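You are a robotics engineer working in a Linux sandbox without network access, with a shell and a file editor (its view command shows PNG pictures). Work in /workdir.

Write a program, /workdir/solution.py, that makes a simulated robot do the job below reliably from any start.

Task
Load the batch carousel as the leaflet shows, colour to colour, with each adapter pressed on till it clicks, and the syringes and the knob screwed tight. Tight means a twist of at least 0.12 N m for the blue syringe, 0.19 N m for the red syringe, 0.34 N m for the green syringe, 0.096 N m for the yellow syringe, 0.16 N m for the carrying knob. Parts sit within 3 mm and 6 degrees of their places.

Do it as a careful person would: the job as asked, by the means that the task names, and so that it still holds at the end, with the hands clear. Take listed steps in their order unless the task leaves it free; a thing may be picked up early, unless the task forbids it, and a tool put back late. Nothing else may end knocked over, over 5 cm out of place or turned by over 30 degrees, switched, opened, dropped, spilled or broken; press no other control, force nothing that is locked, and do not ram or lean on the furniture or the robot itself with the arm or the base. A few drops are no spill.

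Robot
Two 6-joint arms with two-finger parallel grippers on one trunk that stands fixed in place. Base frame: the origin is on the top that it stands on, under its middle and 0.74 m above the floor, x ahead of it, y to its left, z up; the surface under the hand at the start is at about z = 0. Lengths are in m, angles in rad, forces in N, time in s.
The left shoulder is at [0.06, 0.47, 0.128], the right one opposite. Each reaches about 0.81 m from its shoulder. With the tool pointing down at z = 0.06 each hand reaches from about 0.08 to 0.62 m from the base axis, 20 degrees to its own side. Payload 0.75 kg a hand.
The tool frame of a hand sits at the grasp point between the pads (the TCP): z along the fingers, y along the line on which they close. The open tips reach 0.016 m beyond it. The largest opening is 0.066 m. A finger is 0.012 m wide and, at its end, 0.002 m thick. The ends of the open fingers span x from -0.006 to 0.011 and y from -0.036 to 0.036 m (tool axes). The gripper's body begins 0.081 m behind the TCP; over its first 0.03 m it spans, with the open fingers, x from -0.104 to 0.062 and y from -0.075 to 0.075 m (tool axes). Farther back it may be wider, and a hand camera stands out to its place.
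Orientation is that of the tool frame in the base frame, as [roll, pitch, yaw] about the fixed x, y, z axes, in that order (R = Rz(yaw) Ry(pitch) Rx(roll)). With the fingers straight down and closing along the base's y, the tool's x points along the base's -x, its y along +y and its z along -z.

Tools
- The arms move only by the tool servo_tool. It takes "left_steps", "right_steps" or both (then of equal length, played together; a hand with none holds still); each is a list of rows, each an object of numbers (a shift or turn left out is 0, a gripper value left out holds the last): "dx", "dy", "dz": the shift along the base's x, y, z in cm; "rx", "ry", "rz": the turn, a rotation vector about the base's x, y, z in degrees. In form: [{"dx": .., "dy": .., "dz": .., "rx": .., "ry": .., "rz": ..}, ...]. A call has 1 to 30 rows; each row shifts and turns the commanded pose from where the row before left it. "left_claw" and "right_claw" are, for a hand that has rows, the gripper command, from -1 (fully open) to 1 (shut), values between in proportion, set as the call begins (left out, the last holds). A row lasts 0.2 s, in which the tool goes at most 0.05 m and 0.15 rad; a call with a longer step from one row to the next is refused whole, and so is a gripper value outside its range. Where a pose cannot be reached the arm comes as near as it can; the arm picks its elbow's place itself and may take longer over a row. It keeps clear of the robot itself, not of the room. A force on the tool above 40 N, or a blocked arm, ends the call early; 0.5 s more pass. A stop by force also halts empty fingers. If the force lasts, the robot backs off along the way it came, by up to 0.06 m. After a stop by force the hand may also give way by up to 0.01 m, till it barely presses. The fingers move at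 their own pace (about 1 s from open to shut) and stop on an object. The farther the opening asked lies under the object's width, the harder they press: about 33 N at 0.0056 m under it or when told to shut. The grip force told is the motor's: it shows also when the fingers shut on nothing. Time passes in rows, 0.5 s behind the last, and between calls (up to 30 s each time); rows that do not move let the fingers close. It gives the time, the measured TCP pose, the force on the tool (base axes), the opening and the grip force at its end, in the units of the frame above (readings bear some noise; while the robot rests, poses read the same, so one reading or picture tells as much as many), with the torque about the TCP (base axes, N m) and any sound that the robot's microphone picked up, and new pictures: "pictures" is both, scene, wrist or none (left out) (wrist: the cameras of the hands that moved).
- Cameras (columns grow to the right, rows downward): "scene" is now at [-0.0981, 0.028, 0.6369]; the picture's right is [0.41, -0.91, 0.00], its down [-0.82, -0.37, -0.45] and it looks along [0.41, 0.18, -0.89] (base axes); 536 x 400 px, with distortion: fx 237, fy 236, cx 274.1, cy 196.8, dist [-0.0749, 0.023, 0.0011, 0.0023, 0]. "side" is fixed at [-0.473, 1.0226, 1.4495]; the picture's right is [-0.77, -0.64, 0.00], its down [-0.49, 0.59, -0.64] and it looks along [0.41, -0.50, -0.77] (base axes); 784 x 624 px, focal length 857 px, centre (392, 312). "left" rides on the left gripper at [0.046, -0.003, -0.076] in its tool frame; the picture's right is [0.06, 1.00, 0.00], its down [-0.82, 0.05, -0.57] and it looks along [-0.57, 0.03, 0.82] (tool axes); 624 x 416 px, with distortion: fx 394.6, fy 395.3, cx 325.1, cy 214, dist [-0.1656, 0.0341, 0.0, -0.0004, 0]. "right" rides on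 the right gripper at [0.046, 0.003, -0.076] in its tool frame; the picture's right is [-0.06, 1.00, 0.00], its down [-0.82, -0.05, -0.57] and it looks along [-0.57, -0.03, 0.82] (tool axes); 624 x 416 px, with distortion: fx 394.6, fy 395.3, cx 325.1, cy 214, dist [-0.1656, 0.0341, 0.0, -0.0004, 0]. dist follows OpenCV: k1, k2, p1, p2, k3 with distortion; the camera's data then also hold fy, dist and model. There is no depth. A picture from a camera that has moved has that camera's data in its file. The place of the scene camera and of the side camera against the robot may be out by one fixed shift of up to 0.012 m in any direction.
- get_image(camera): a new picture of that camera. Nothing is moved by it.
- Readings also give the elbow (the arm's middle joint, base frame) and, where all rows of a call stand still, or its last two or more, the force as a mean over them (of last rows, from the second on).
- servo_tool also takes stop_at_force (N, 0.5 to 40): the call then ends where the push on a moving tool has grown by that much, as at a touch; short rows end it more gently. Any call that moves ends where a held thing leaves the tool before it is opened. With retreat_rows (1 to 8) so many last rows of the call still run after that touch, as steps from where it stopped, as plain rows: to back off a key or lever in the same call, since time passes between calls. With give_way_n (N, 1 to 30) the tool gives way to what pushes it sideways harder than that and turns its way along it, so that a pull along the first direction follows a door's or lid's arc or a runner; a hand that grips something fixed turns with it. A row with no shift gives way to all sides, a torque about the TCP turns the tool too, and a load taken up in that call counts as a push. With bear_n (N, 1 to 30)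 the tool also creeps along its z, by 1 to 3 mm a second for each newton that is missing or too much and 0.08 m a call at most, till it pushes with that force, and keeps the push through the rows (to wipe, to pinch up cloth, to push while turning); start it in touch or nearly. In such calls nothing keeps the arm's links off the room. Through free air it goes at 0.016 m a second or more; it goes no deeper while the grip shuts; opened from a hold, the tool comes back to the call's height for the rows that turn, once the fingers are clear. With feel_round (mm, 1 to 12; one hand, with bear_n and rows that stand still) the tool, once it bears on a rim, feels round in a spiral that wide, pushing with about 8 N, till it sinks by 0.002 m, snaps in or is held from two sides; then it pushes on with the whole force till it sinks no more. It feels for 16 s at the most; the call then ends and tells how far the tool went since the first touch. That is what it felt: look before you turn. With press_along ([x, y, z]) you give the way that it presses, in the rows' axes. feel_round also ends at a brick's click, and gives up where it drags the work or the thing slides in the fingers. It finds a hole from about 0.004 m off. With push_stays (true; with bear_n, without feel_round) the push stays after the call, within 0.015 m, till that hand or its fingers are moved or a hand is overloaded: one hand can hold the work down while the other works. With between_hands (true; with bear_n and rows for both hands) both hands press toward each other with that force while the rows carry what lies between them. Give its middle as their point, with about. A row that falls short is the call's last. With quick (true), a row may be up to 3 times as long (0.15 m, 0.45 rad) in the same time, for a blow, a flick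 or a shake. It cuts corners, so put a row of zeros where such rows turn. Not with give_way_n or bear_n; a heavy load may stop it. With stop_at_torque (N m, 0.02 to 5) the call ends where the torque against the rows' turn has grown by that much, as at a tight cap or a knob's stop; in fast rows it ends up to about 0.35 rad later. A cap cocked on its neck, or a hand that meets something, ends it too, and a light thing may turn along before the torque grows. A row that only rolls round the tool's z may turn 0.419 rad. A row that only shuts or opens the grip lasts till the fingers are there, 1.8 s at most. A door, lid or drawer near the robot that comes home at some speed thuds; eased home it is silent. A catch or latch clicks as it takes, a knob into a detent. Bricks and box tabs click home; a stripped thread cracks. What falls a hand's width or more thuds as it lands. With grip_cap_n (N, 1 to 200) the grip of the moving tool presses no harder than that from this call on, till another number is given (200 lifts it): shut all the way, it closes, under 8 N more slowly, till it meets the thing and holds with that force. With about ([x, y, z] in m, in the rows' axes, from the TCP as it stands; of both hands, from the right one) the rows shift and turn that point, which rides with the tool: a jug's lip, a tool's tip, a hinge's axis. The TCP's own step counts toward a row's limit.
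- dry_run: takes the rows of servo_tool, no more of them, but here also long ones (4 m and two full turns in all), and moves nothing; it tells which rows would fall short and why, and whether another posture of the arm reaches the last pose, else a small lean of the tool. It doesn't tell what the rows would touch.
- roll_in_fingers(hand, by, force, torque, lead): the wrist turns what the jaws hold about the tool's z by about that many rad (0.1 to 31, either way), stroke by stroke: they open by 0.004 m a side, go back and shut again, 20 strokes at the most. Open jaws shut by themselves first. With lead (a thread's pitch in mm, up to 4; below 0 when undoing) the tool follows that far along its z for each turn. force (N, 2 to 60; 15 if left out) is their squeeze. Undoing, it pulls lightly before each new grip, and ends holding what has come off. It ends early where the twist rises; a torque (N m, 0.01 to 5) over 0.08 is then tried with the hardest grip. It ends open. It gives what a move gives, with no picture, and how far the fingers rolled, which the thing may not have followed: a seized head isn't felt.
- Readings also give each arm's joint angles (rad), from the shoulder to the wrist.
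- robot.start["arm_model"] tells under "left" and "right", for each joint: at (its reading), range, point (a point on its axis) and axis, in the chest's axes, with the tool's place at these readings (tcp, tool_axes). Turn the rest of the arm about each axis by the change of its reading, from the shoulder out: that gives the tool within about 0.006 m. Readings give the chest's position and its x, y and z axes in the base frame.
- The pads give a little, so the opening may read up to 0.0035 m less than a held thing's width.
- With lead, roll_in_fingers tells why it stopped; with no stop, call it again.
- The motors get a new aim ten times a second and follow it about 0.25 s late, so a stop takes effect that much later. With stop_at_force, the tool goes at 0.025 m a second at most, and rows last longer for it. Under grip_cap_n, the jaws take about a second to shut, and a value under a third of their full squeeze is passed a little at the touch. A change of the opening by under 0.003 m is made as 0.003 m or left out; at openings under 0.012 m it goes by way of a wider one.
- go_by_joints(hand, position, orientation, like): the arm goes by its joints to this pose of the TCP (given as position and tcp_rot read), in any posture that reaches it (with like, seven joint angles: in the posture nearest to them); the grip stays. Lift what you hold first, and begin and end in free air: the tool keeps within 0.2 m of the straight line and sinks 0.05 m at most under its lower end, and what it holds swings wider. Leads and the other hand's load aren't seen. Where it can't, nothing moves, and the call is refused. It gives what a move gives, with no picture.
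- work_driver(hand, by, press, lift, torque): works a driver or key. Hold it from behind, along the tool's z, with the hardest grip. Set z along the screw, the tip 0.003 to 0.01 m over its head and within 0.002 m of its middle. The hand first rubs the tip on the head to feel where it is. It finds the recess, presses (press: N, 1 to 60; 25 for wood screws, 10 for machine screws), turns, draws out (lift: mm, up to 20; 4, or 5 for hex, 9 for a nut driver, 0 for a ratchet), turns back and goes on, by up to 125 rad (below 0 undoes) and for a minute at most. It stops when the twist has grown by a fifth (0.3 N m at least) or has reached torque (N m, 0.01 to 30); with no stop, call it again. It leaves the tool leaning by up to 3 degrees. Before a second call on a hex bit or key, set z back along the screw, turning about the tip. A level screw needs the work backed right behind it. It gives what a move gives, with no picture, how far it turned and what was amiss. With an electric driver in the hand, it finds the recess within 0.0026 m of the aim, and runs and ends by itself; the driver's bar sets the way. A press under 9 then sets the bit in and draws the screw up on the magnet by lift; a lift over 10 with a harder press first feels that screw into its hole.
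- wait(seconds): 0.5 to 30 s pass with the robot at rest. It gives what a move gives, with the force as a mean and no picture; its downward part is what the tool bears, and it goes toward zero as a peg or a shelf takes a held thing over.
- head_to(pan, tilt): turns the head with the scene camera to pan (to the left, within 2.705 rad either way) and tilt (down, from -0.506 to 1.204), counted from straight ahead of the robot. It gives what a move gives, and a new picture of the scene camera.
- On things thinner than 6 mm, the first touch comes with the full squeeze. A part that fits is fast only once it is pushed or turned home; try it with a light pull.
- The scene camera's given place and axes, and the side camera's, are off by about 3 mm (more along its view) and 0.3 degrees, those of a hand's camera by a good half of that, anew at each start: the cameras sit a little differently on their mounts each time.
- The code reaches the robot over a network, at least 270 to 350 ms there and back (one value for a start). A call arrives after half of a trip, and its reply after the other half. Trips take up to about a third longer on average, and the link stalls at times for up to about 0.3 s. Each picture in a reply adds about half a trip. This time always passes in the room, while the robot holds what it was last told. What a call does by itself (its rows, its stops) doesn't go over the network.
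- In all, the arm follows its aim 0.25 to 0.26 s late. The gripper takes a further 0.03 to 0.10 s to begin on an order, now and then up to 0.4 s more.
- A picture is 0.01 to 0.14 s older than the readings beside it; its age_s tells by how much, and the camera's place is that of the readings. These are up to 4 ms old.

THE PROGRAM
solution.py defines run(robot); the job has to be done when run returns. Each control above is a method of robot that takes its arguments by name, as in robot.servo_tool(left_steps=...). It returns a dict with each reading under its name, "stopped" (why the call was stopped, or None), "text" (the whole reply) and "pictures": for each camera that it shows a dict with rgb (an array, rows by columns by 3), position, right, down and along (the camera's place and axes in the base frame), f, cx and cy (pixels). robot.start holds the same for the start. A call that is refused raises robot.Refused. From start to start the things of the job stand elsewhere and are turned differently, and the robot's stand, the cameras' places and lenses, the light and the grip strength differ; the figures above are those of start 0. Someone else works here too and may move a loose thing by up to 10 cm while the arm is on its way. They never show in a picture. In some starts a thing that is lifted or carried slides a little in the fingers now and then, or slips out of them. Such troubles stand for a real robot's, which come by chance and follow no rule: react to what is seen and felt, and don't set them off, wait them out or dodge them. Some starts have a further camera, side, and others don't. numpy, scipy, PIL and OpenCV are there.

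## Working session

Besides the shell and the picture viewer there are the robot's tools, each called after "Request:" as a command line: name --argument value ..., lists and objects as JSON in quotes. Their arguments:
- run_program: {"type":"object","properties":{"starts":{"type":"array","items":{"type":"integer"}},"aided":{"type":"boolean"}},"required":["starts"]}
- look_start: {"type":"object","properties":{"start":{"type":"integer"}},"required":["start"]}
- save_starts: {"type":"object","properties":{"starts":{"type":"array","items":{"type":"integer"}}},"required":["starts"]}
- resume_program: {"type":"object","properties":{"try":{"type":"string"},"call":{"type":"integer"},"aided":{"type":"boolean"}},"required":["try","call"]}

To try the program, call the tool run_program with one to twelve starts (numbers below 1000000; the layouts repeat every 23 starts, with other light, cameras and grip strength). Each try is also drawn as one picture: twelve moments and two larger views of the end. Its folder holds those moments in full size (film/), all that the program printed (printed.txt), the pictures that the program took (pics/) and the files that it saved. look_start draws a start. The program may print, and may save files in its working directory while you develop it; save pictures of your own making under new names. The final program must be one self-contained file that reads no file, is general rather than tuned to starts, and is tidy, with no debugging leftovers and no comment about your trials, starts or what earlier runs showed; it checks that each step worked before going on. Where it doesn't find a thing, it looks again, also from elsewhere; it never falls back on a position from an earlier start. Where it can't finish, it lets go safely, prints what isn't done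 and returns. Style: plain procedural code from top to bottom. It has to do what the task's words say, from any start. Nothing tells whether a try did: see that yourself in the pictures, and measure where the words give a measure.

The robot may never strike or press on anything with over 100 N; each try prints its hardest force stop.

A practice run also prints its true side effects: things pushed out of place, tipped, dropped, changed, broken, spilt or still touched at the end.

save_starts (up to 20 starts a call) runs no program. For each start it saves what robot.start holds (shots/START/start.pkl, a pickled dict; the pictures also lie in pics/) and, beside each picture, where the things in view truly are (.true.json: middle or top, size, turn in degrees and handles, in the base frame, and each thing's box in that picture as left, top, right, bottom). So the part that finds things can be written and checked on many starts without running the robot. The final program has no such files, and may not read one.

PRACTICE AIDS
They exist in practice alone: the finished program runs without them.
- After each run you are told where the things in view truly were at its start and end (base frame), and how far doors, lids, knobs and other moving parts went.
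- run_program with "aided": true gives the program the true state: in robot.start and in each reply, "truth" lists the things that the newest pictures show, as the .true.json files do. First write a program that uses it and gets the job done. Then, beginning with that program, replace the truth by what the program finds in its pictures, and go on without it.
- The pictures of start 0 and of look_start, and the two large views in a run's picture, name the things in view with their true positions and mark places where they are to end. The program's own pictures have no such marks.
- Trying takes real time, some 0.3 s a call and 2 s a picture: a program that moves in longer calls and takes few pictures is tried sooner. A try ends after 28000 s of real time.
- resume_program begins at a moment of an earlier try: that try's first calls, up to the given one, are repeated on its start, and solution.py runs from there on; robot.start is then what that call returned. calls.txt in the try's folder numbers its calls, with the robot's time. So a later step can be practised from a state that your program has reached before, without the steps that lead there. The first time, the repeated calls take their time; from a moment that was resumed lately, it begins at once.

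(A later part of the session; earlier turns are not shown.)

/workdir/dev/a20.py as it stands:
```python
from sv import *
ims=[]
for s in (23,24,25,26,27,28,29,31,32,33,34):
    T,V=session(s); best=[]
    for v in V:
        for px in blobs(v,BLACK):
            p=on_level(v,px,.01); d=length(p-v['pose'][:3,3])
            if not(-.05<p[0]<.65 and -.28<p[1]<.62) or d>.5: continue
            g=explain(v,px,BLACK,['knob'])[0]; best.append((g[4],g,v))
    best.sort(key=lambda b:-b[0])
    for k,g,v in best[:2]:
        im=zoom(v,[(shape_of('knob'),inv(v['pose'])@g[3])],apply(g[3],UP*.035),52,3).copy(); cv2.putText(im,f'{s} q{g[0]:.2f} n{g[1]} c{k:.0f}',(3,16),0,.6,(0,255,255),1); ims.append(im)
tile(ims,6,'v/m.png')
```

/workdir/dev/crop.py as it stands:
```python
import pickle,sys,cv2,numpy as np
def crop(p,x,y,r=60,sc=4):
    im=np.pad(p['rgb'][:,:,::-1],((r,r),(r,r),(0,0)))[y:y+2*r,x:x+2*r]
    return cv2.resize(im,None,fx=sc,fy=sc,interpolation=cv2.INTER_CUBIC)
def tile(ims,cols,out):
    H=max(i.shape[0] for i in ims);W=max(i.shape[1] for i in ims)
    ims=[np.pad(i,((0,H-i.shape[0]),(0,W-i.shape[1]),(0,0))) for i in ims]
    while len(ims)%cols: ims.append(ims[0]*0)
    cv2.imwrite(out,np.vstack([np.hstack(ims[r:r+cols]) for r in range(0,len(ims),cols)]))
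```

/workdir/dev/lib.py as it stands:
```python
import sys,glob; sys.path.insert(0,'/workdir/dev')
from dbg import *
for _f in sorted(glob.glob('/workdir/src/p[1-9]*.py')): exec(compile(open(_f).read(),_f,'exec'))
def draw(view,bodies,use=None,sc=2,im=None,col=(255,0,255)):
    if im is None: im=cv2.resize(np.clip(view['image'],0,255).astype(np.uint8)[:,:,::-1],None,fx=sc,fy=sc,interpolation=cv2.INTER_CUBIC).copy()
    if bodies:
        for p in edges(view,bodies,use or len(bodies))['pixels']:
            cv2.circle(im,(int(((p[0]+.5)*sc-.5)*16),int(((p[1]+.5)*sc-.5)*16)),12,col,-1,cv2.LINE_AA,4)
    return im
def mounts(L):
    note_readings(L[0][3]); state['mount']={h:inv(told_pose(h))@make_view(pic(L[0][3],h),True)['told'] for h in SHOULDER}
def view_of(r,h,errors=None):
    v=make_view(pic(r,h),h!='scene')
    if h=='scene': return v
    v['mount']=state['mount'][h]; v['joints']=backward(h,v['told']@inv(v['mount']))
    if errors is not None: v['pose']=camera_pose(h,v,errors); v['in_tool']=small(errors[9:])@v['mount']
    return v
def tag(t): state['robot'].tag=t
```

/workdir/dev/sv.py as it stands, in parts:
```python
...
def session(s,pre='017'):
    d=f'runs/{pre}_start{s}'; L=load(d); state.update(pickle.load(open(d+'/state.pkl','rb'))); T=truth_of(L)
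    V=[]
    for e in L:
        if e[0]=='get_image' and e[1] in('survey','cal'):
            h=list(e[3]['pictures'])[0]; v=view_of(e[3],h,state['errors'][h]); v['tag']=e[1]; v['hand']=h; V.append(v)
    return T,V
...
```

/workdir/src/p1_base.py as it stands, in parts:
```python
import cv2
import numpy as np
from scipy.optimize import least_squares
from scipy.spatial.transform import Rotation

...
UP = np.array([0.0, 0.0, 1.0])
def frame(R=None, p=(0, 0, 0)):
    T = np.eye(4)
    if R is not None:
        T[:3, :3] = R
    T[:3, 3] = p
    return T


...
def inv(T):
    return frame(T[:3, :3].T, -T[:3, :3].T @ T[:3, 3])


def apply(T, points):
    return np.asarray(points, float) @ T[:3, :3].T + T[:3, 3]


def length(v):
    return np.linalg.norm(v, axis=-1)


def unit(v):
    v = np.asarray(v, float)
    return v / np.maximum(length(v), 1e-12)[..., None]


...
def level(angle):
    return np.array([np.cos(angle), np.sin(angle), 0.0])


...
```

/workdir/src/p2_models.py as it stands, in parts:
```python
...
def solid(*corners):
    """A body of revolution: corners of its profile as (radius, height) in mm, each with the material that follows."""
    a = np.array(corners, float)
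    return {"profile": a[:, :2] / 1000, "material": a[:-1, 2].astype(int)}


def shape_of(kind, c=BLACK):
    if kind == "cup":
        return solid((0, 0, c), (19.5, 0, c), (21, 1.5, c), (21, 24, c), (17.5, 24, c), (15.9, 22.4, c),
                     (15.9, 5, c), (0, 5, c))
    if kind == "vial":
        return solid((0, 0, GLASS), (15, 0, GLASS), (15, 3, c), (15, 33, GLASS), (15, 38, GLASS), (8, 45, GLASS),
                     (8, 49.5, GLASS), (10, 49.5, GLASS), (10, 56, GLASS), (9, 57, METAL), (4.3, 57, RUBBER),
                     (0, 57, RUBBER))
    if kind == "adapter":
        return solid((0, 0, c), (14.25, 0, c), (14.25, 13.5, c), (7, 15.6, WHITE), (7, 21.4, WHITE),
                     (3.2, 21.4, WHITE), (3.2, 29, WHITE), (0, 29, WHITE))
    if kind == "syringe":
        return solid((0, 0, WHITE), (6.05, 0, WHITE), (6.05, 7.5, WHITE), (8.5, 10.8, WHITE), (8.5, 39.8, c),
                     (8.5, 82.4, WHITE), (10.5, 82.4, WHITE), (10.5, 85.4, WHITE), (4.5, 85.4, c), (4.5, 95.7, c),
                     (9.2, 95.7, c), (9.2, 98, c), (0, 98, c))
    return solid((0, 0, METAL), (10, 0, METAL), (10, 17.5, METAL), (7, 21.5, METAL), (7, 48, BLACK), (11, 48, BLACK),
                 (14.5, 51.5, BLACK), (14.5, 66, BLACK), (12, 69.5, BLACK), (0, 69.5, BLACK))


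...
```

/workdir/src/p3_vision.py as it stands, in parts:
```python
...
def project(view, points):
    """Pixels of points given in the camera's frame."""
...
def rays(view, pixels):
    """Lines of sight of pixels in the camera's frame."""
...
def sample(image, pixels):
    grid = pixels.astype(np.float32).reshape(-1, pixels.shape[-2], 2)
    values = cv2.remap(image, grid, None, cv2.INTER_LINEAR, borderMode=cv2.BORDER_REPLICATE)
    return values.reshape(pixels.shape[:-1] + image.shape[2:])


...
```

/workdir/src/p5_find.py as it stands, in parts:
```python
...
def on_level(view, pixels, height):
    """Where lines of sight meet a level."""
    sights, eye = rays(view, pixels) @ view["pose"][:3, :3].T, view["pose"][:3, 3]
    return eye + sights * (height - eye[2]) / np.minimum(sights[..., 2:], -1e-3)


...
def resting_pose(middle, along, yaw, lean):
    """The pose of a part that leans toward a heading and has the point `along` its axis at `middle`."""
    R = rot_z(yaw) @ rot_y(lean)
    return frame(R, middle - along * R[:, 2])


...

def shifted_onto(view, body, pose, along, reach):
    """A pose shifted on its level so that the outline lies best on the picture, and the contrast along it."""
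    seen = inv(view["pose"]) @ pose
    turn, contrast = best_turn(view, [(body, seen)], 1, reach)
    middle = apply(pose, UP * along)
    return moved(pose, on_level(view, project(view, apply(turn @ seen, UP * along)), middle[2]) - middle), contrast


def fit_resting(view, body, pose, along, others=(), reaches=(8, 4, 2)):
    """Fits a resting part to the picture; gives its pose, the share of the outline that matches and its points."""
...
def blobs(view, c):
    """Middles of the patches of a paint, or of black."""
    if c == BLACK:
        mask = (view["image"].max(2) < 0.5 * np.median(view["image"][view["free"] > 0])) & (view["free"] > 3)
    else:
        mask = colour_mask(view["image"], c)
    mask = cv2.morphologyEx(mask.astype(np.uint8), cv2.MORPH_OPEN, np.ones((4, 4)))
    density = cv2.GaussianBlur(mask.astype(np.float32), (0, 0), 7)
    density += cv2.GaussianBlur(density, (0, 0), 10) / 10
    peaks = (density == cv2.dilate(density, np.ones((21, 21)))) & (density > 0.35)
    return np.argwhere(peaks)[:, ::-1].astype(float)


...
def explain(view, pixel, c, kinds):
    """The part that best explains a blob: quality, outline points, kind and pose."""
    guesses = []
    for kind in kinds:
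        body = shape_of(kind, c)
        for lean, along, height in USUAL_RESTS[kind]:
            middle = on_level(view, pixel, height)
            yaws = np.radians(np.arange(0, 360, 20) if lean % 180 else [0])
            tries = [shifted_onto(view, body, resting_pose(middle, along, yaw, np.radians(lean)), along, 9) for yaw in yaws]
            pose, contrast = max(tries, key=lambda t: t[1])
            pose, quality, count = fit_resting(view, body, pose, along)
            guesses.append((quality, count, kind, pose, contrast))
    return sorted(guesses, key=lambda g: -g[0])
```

View /workdir/v/m.png

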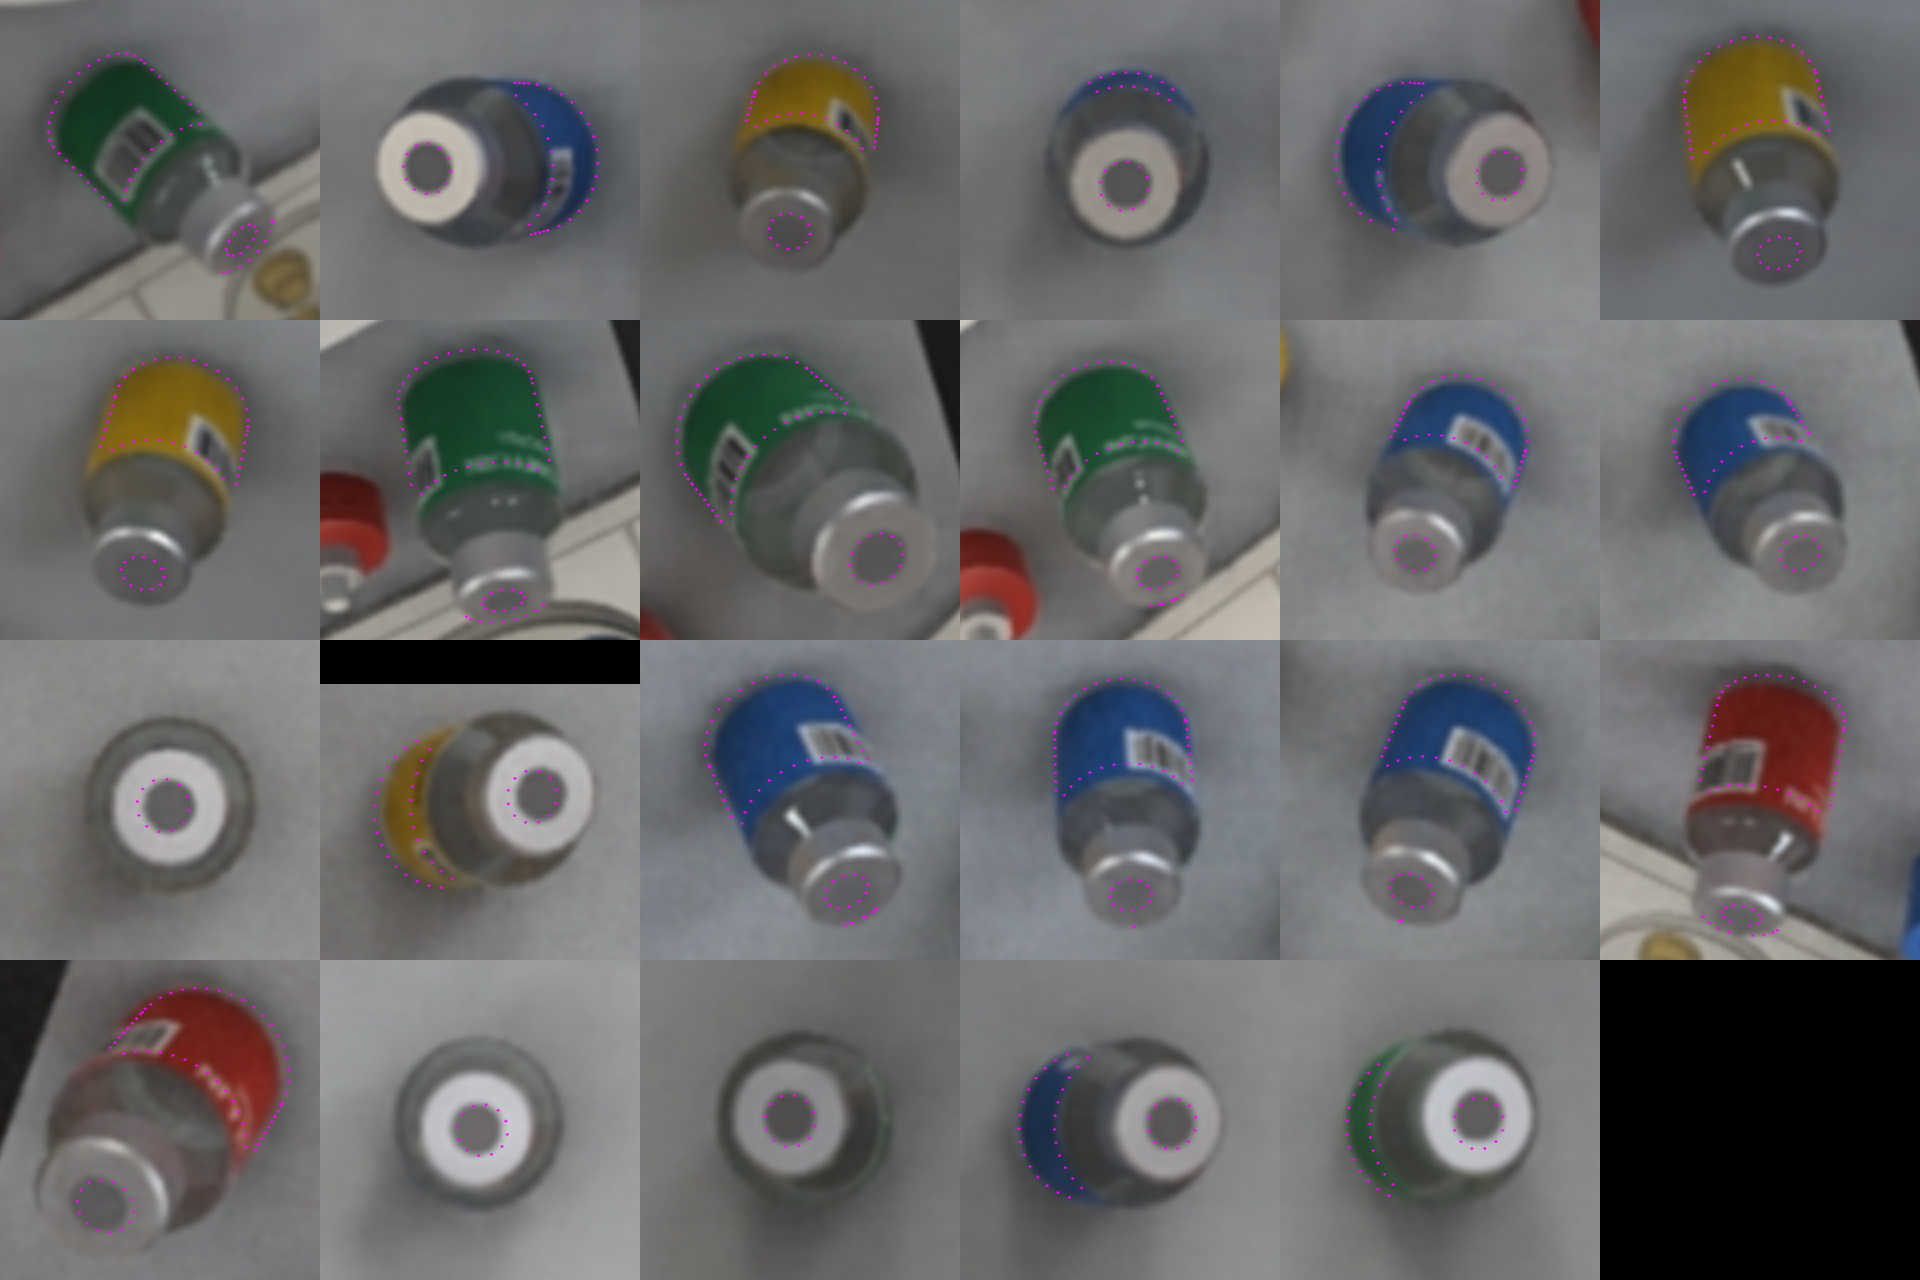

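```bash
cd /workdir; sed -i 's/(15, 3, c), (15, 33, GLASS), (15, 38, GLASS), (8, 45, GLASS),/(15, 5.8, c), (15, 37.6, GLASS), (15, 39, GLASS), (8, 46, GLASS),/' src/p2_models.py
sed -i 's/c=project(v,apply(inv(v\[.pose.\]),p)).astype(int); im/c=np.clip(project(v,apply(inv(v["pose"]),p)).astype(int),0,[623,415]); im/' dev/sv.py; python3 dev/a20.py && echo ok
```

```text
ok
```

View /workdir/v/m.png

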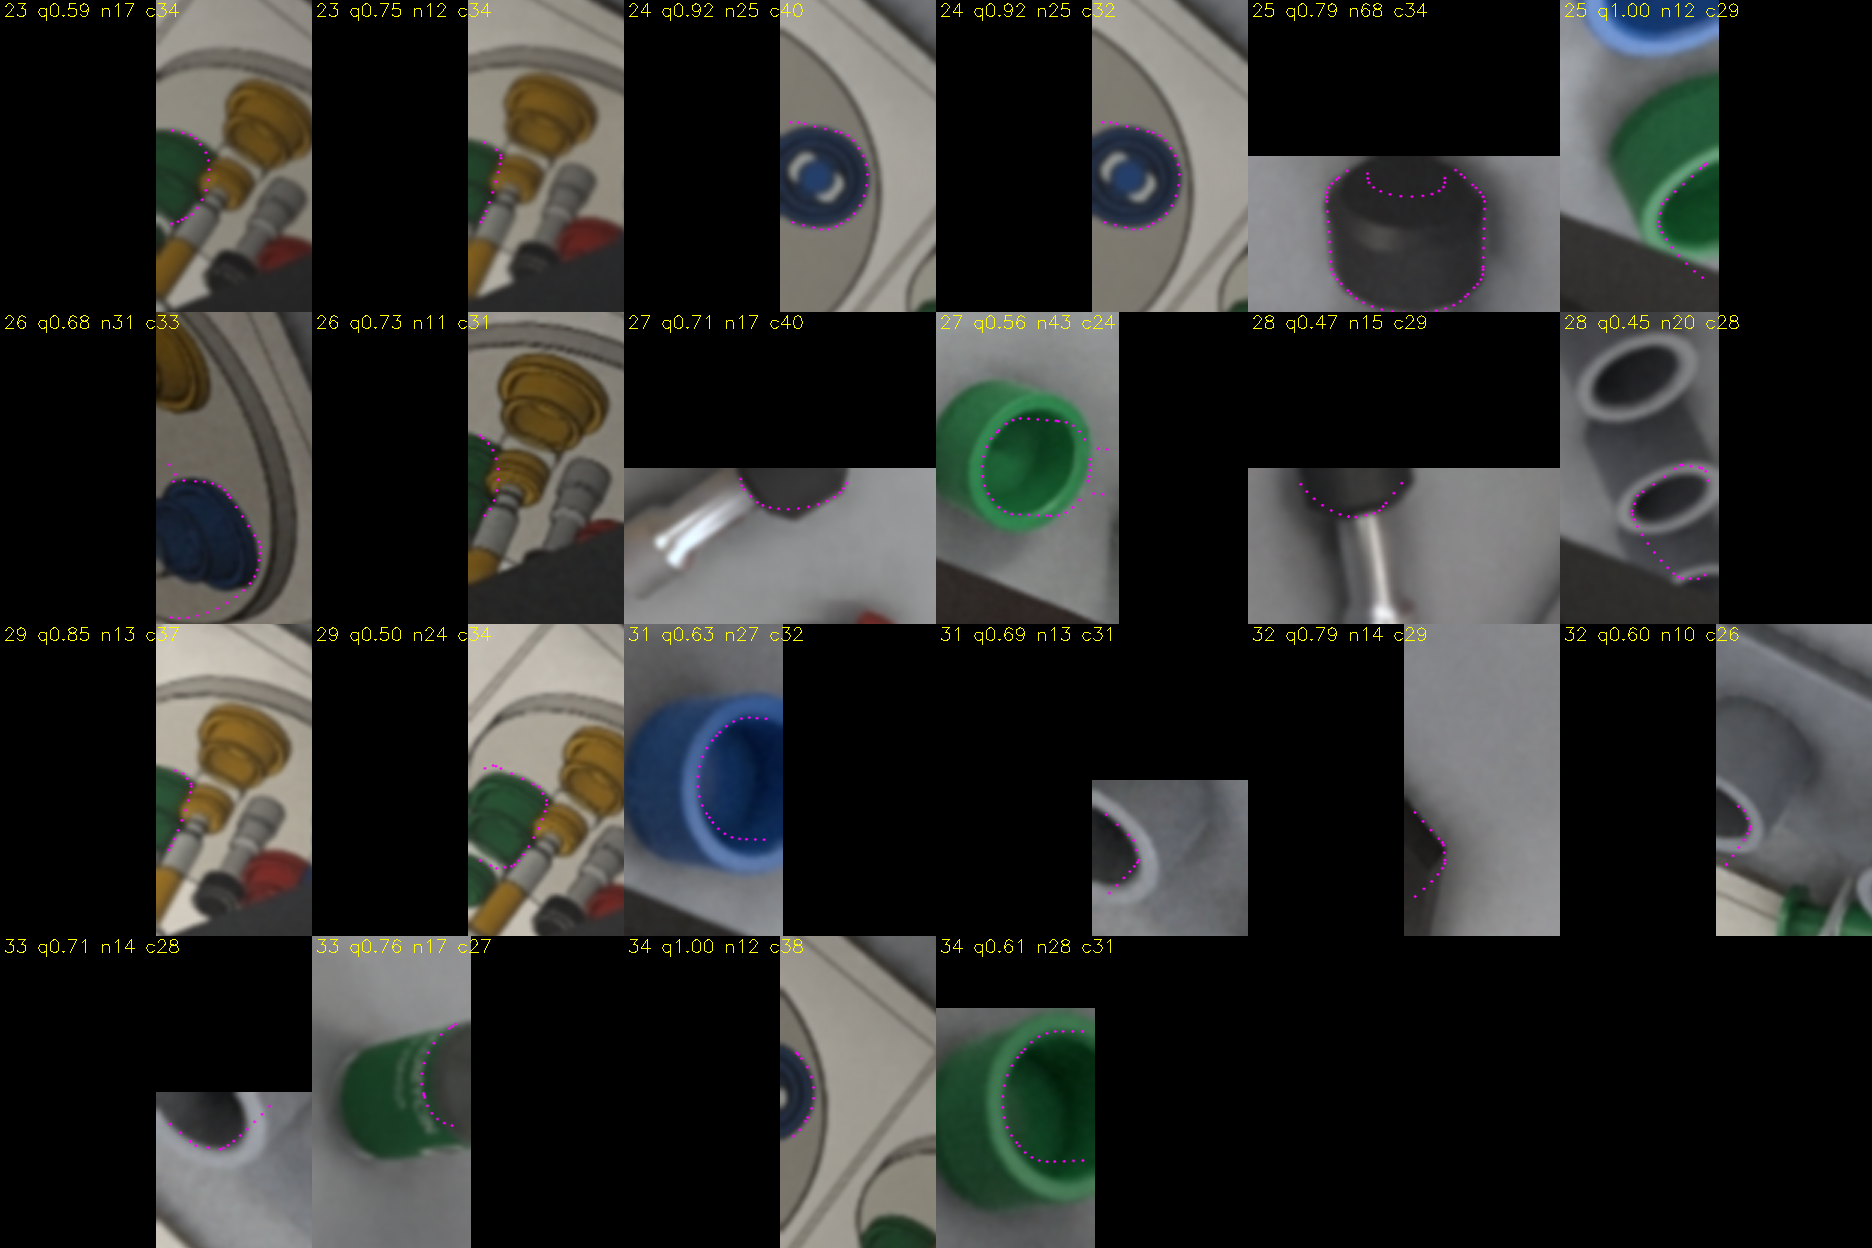

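```bash
cd /workdir; python3 - <<'E'
p='/workdir/src/p2_models.py'; s=open(p).read()
s=s.replace('''    return {"profile": a[:, :2] / 1000, "material": a[:-1, 2].astype(int)}''','''    profile = a[:, :2] / 1000
    passed = np.r_[0, np.cumsum(length(np.diff(profile, axis=0)))]
    marks = np.linspace(0, passed[-1], int(passed[-1] / 0.004) + 2)
    skin = [r * level(angle) + z * UP
            for r, z in zip(np.interp(marks, passed, profile[:, 0]), np.interp(marks, passed, profile[:, 1]))
            for angle in np.linspace(0, 2 * np.pi, int(2 * np.pi * r / 0.004) + 1, endpoint=False)]
    return {"profile": profile, "material": a[:-1, 2].astype(int), "skin": np.array(skin)}''')
s=s.replace('def shape_of(kind','@cache\ndef shape_of(kind')
open(p,'w').write(s)
p='/workdir/src/p1_base.py'; s=open(p).read()
s=s.replace('import cv2\n','from functools import cache\n\nimport cv2\n',1).replace('from scipy.spatial.transform','from scipy.spatial import cKDTree\nfrom scipy.spatial.transform')
open(p,'w').write(s)
p='/workdir/src/p5_find.py'; s=open(p).read()
s=s.replace('''        mask = (view["image"].max(2) < 0.5 * np.median(view["image"][view["free"] > 0])) & (view["free"] > 3)''','''        dark = view["image"].max(2) < 0.5 * np.median(view["image"][view["free"] > 0])
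        mask = dark & (np.ptp(view["image"], axis=2) < 12) & (view["free"] > 3)''')
s=s.replace('''def shifted_onto(''','''def share_in_sight(view, body, pose):
    """How much of a body lies within the picture and not behind the fingers."""
    pixels = project(view, apply(inv(view["pose"]) @ pose, body["skin"][::5]))
    inside = (pixels > 3).all(1) & (pixels < np.array(view["free"].shape[::-1]) - 4).all(1)
    return (inside & (sample(view["free"], pixels) > 3)).mean()


def shifted_onto(''')
s=s.replace('''            tries = [shifted_onto(view, body, resting_pose(middle, along, yaw, np.radians(lean)), along, 9) for yaw in yaws]
            pose, contrast = max(tries, key=lambda t: t[1])
            pose, quality, count = fit_resting(view, body, pose, along)
            guesses.append((quality, count, kind, pose, contrast))''','''            poses = [resting_pose(middle, along, yaw, np.radians(lean)) for yaw in yaws]
            tries = [shifted_onto(view, body, pose, along, 9) for pose in poses if share_in_sight(view, body, pose) > 0.7]
            for pose, contrast in sorted(tries, key=lambda t: -t[1])[:2]:
                pose, quality, count = fit_resting(view, body, pose, along)
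                guesses.append((quality * share_in_sight(view, body, pose), count, kind, pose, contrast))''')
open(p,'w').write(s)
E
sed -i "s/g=explain(v,px,BLACK,\['knob'\])\[0\]; best.append((g\[4\],g,v))/best+=[(g[0],g,v) for g in explain(v,px,BLACK,['knob'])[:1]]/; s/c{k:.0f}/c{g[4]:.0f}/" dev/a20.py; python3 dev/a20.py && echo ok
```

```text
ok
```

View /workdir/v/m.png

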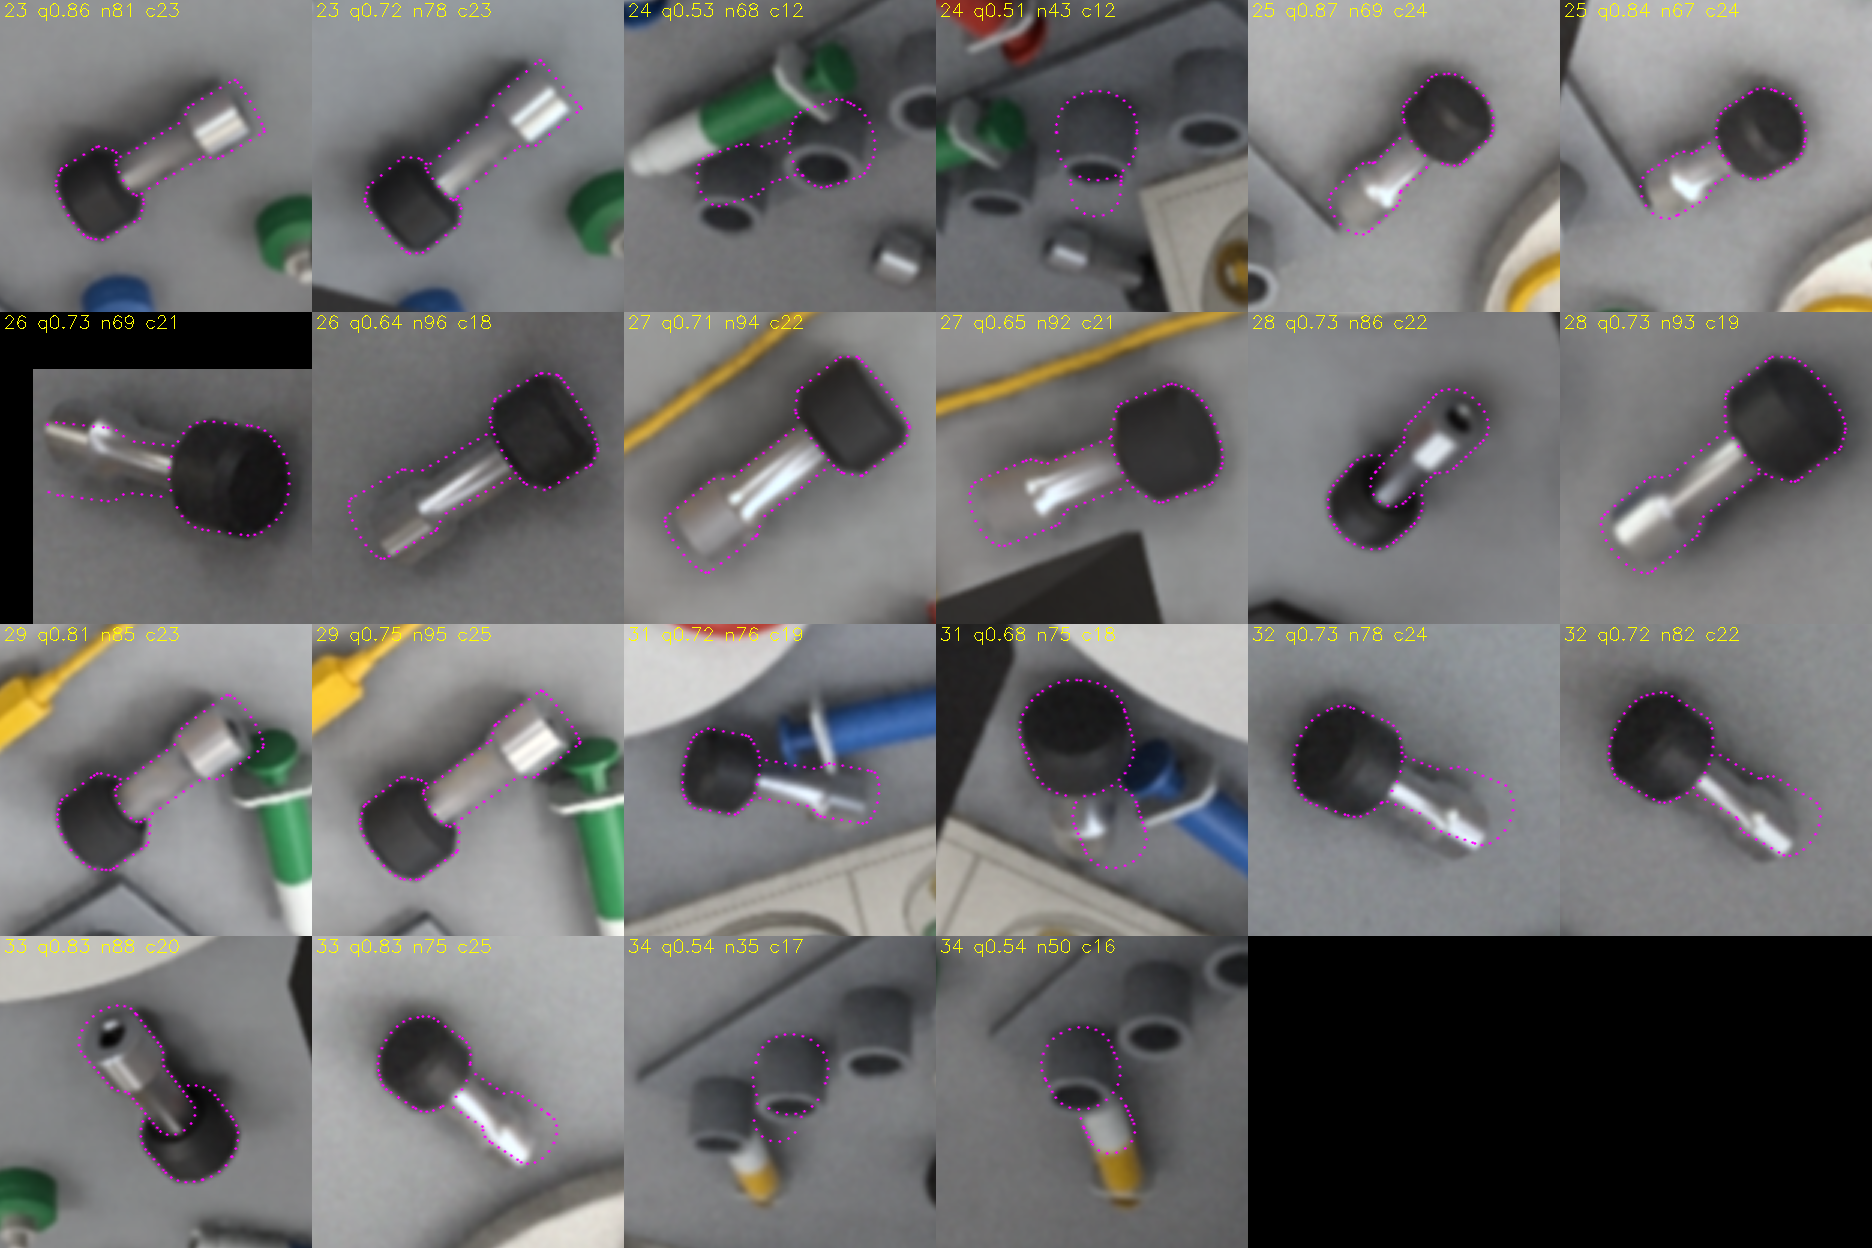

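```bash
cd /workdir; cat > dev/a21.py <<'E'
from sv import *
def sock(ro,ri,h): return solid((ro,6,RUBBER),(ro,h,TABLE),(ri,h,BLACK),(ri,8,BLACK),(0,8,BLACK))
D=[]
for s in (23,24,29,34):
    T,V=session(s); F=[]
    for v in V:
        for px in blobs(v,BLACK):
            p=on_level(v,px,.028); d=length(p-v['pose'][:3,3])
            if not(.35<p[0]<.58 and -.12<p[1]<.2) or d>.47: continue
            B=sock(13,9.5,28); P=frame(None,p*[1,1,0])
            if share_in_sight(v,B,P)<.95: continue
            P,k=shifted_onto(v,B,P,.028,12); P,q,n=fit_resting(v,B,P,.028)
            if q>.5: F.append((v,P,q))
    print(s,[((P[:2,3]*1000).round().tolist(),round(float(q),2)) for v,P,q in F]); D+=F
for ro,ri,h in ((13,9.5,28),(13,9.5,25),(13,9.5,31),(12,9,28),(14,9.5,28),(13,9,28),(13,10,28),(12.5,9.2,25),(12.5,9.2,22),(13,9.5,34)):
    o=[fit_resting(v,sock(ro,ri,h),frame(None,on_level(v,project(v,apply(inv(v['pose'])@P,UP*.028)),h/1000)*[1,1,0]),.028,reaches=(4,2)) for v,P,q in D]
    print(ro,ri,h,np.mean([x[1] for x in o]).round(3))
E
python3 dev/a21.py
cat >> src/p5_find.py <<'E'


def features(view):
    """Lines of sight of a picture's distinct spots, in the room's axes, with their descriptions."""
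    grey = np.clip(view["image"].mean(2), 0, 255).astype(np.uint8)
    spots, looks = cv2.SIFT_create(contrastThreshold=0.02).detectAndCompute(grey, (view["free"] > 6).astype(np.uint8))
    sights = unit(rays(view, np.array([spot.pt for spot in spots]).reshape(-1, 2)) @ view["pose"][:3, :3].T)
    return view["pose"][:3, 3], sights, looks


def triangulate(first, second):
    """Points that two pictures' features have in common."""
    (a, u, look_a), (b, v, look_b) = first, second
    if min(len(u), len(v)) < 2:
        return np.zeros((0, 3))
    pairs = np.array([(m.queryIdx, m.trainIdx) for m, n in cv2.BFMatcher().knnMatch(look_a, look_b, k=2)
                      if m.distance < 0.75 * n.distance], int).reshape(-1, 2)
    u, v = u[pairs[:, 0]], v[pairs[:, 1]]
    across = np.cross(u, v)
    square = np.maximum((across ** 2).sum(1), 1e-9)
    s, t = (np.cross(b - a, v) * across).sum(1) / square, (np.cross(b - a, u) * across).sum(1) / square
    good = (np.abs(unit(across) @ (b - a)) < 0.003) & (square > 0.01) & (np.minimum(s, t) > 0.1) & (s < 0.8)
    return (a + s[:, None] * u)[good]
E
cat > dev/a22.py <<'E'
from sv import *
ims=[]
for s in (23,24,26,30,33,34):
    T,V=session(s); t0=time.time(); F=[(v['hand'],features(v)) for v in V if v['tag']=='survey']
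    P=np.vstack([triangulate(a[1],b[1]) for a,b in zip(F,F[1:]) if a[0]==b[0]]); P=P[P[:,2]>.02]
    n=np.array([len(x) for x in cKDTree(P).query_ball_point(P,.03)]); print(s,len(P),(n>3).sum(),time.time()-t0)
    im=np.zeros((450,900,3),np.uint8)
    for p,k in zip(P,n):
        col=(0,0,255) if k<=3 else (255,int(min(255,p[2]*900)),0)
        cv2.circle(im,(int(400-p[1]*500),int(420-p[0]*500)),1,col,-1)
        if .1<p[1]<.45: cv2.circle(im,(int(500+p[0]*500),int(420-p[2]*500)),1,col,-1)
    for t in T.values(): cv2.circle(im,(int(400-t['centre'][1]*500),int(420-t['centre'][0]*500)),int(t['size'][0]*250),(0,255,0),1)
    ims.append(im)
tile(ims,2,'v/m.png')
E
python3 dev/a22.py
```

```text
23 [([433.0, 70.0], 0.68), ([436.0, 73.0], 0.62), ([432.0, 72.0], 0.57), ([434.0, 75.0], 0.57), ([436.0, 75.0], 0.63), ([430.0, -73.0], 0.59), ([429.0, -23.0], 0.64), ([428.0, 28.0], 0.76), ([428.0, 28.0], 0.76), ([427.0, 79.0], 0.74), ([429.0, -71.0], 0.74), ([428.0, -20.0], 0.78), ([428.0, -20.0], 0.78), ([428.0, -25.0], 0.72)]
24 [([486.0, 110.0], 0.66), ([486.0, 58.0], 0.63), ([486.0, -44.0], 0.78), ([488.0, -47.0], 0.79), ([487.0, 115.0], 0.64), ([488.0, 114.0], 0.68), ([489.0, 116.0], 0.63), ([480.0, 18.0], 0.73)]
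29 [([424.0, 108.0], 0.7), ([424.0, 56.0], 0.68), ([424.0, 5.0], 0.69), ([423.0, 109.0], 0.58), ([422.0, 109.0], 0.56), ([427.0, 110.0], 0.65), ([423.0, 59.0], 0.66), ([424.0, 107.0], 0.7), ([426.0, 112.0], 0.67), ([427.0, 112.0], 0.8), ([427.0, 112.0], 0.8), ([427.0, 114.0], 0.68), ([424.0, 66.0], 0.69), ([420.0, -36.0], 0.74), ([421.0, 15.0], 0.72), ([421.0, 65.0], 0.75), ([418.0, -36.0], 0.8), ([417.0, 9.0], 0.71)]
34 [([441.0, 65.0], 0.68), ([441.0, 14.0], 0.62), ([441.0, -37.0], 0.7), ([439.0, -84.0], 0.53), ([440.0, 67.0], 0.57), ([445.0, 17.0], 0.59), ([440.0, 67.0], 0.58), ([441.0, 71.0], 0.6), ([443.0, 70.0], 0.65), ([443.0, 18.0], 0.59), ([444.0, 73.0], 0.58), ([440.0, -27.0], 0.67), ([439.0, 24.0], 0.72), ([439.0, 75.0], 0.77), ([440.0, -76.0], 0.61), ([439.0, -25.0], 0.72), ([439.0, -25.0], 0.74), ([439.0, -29.0], 0.69)]
13 9.5 28 0.677
13 9.5 25 0.657
13 9.5 31 0.872
12 9 28 0.465
14 9.5 28 0.69
13 9 28 0.641
13 10 28 0.658
12.5 9.2 25 0.551
12.5 9.2 22 0.521
13 9.5 34 0.743
23 674 614 0.8723869323730469
24 567 491 0.7233209609985352
26 613 530 0.7783122062683105
30 591 514 0.7692608833312988
33 463 385 0.6971395015716553
34 591 532 0.7375922203063965
```

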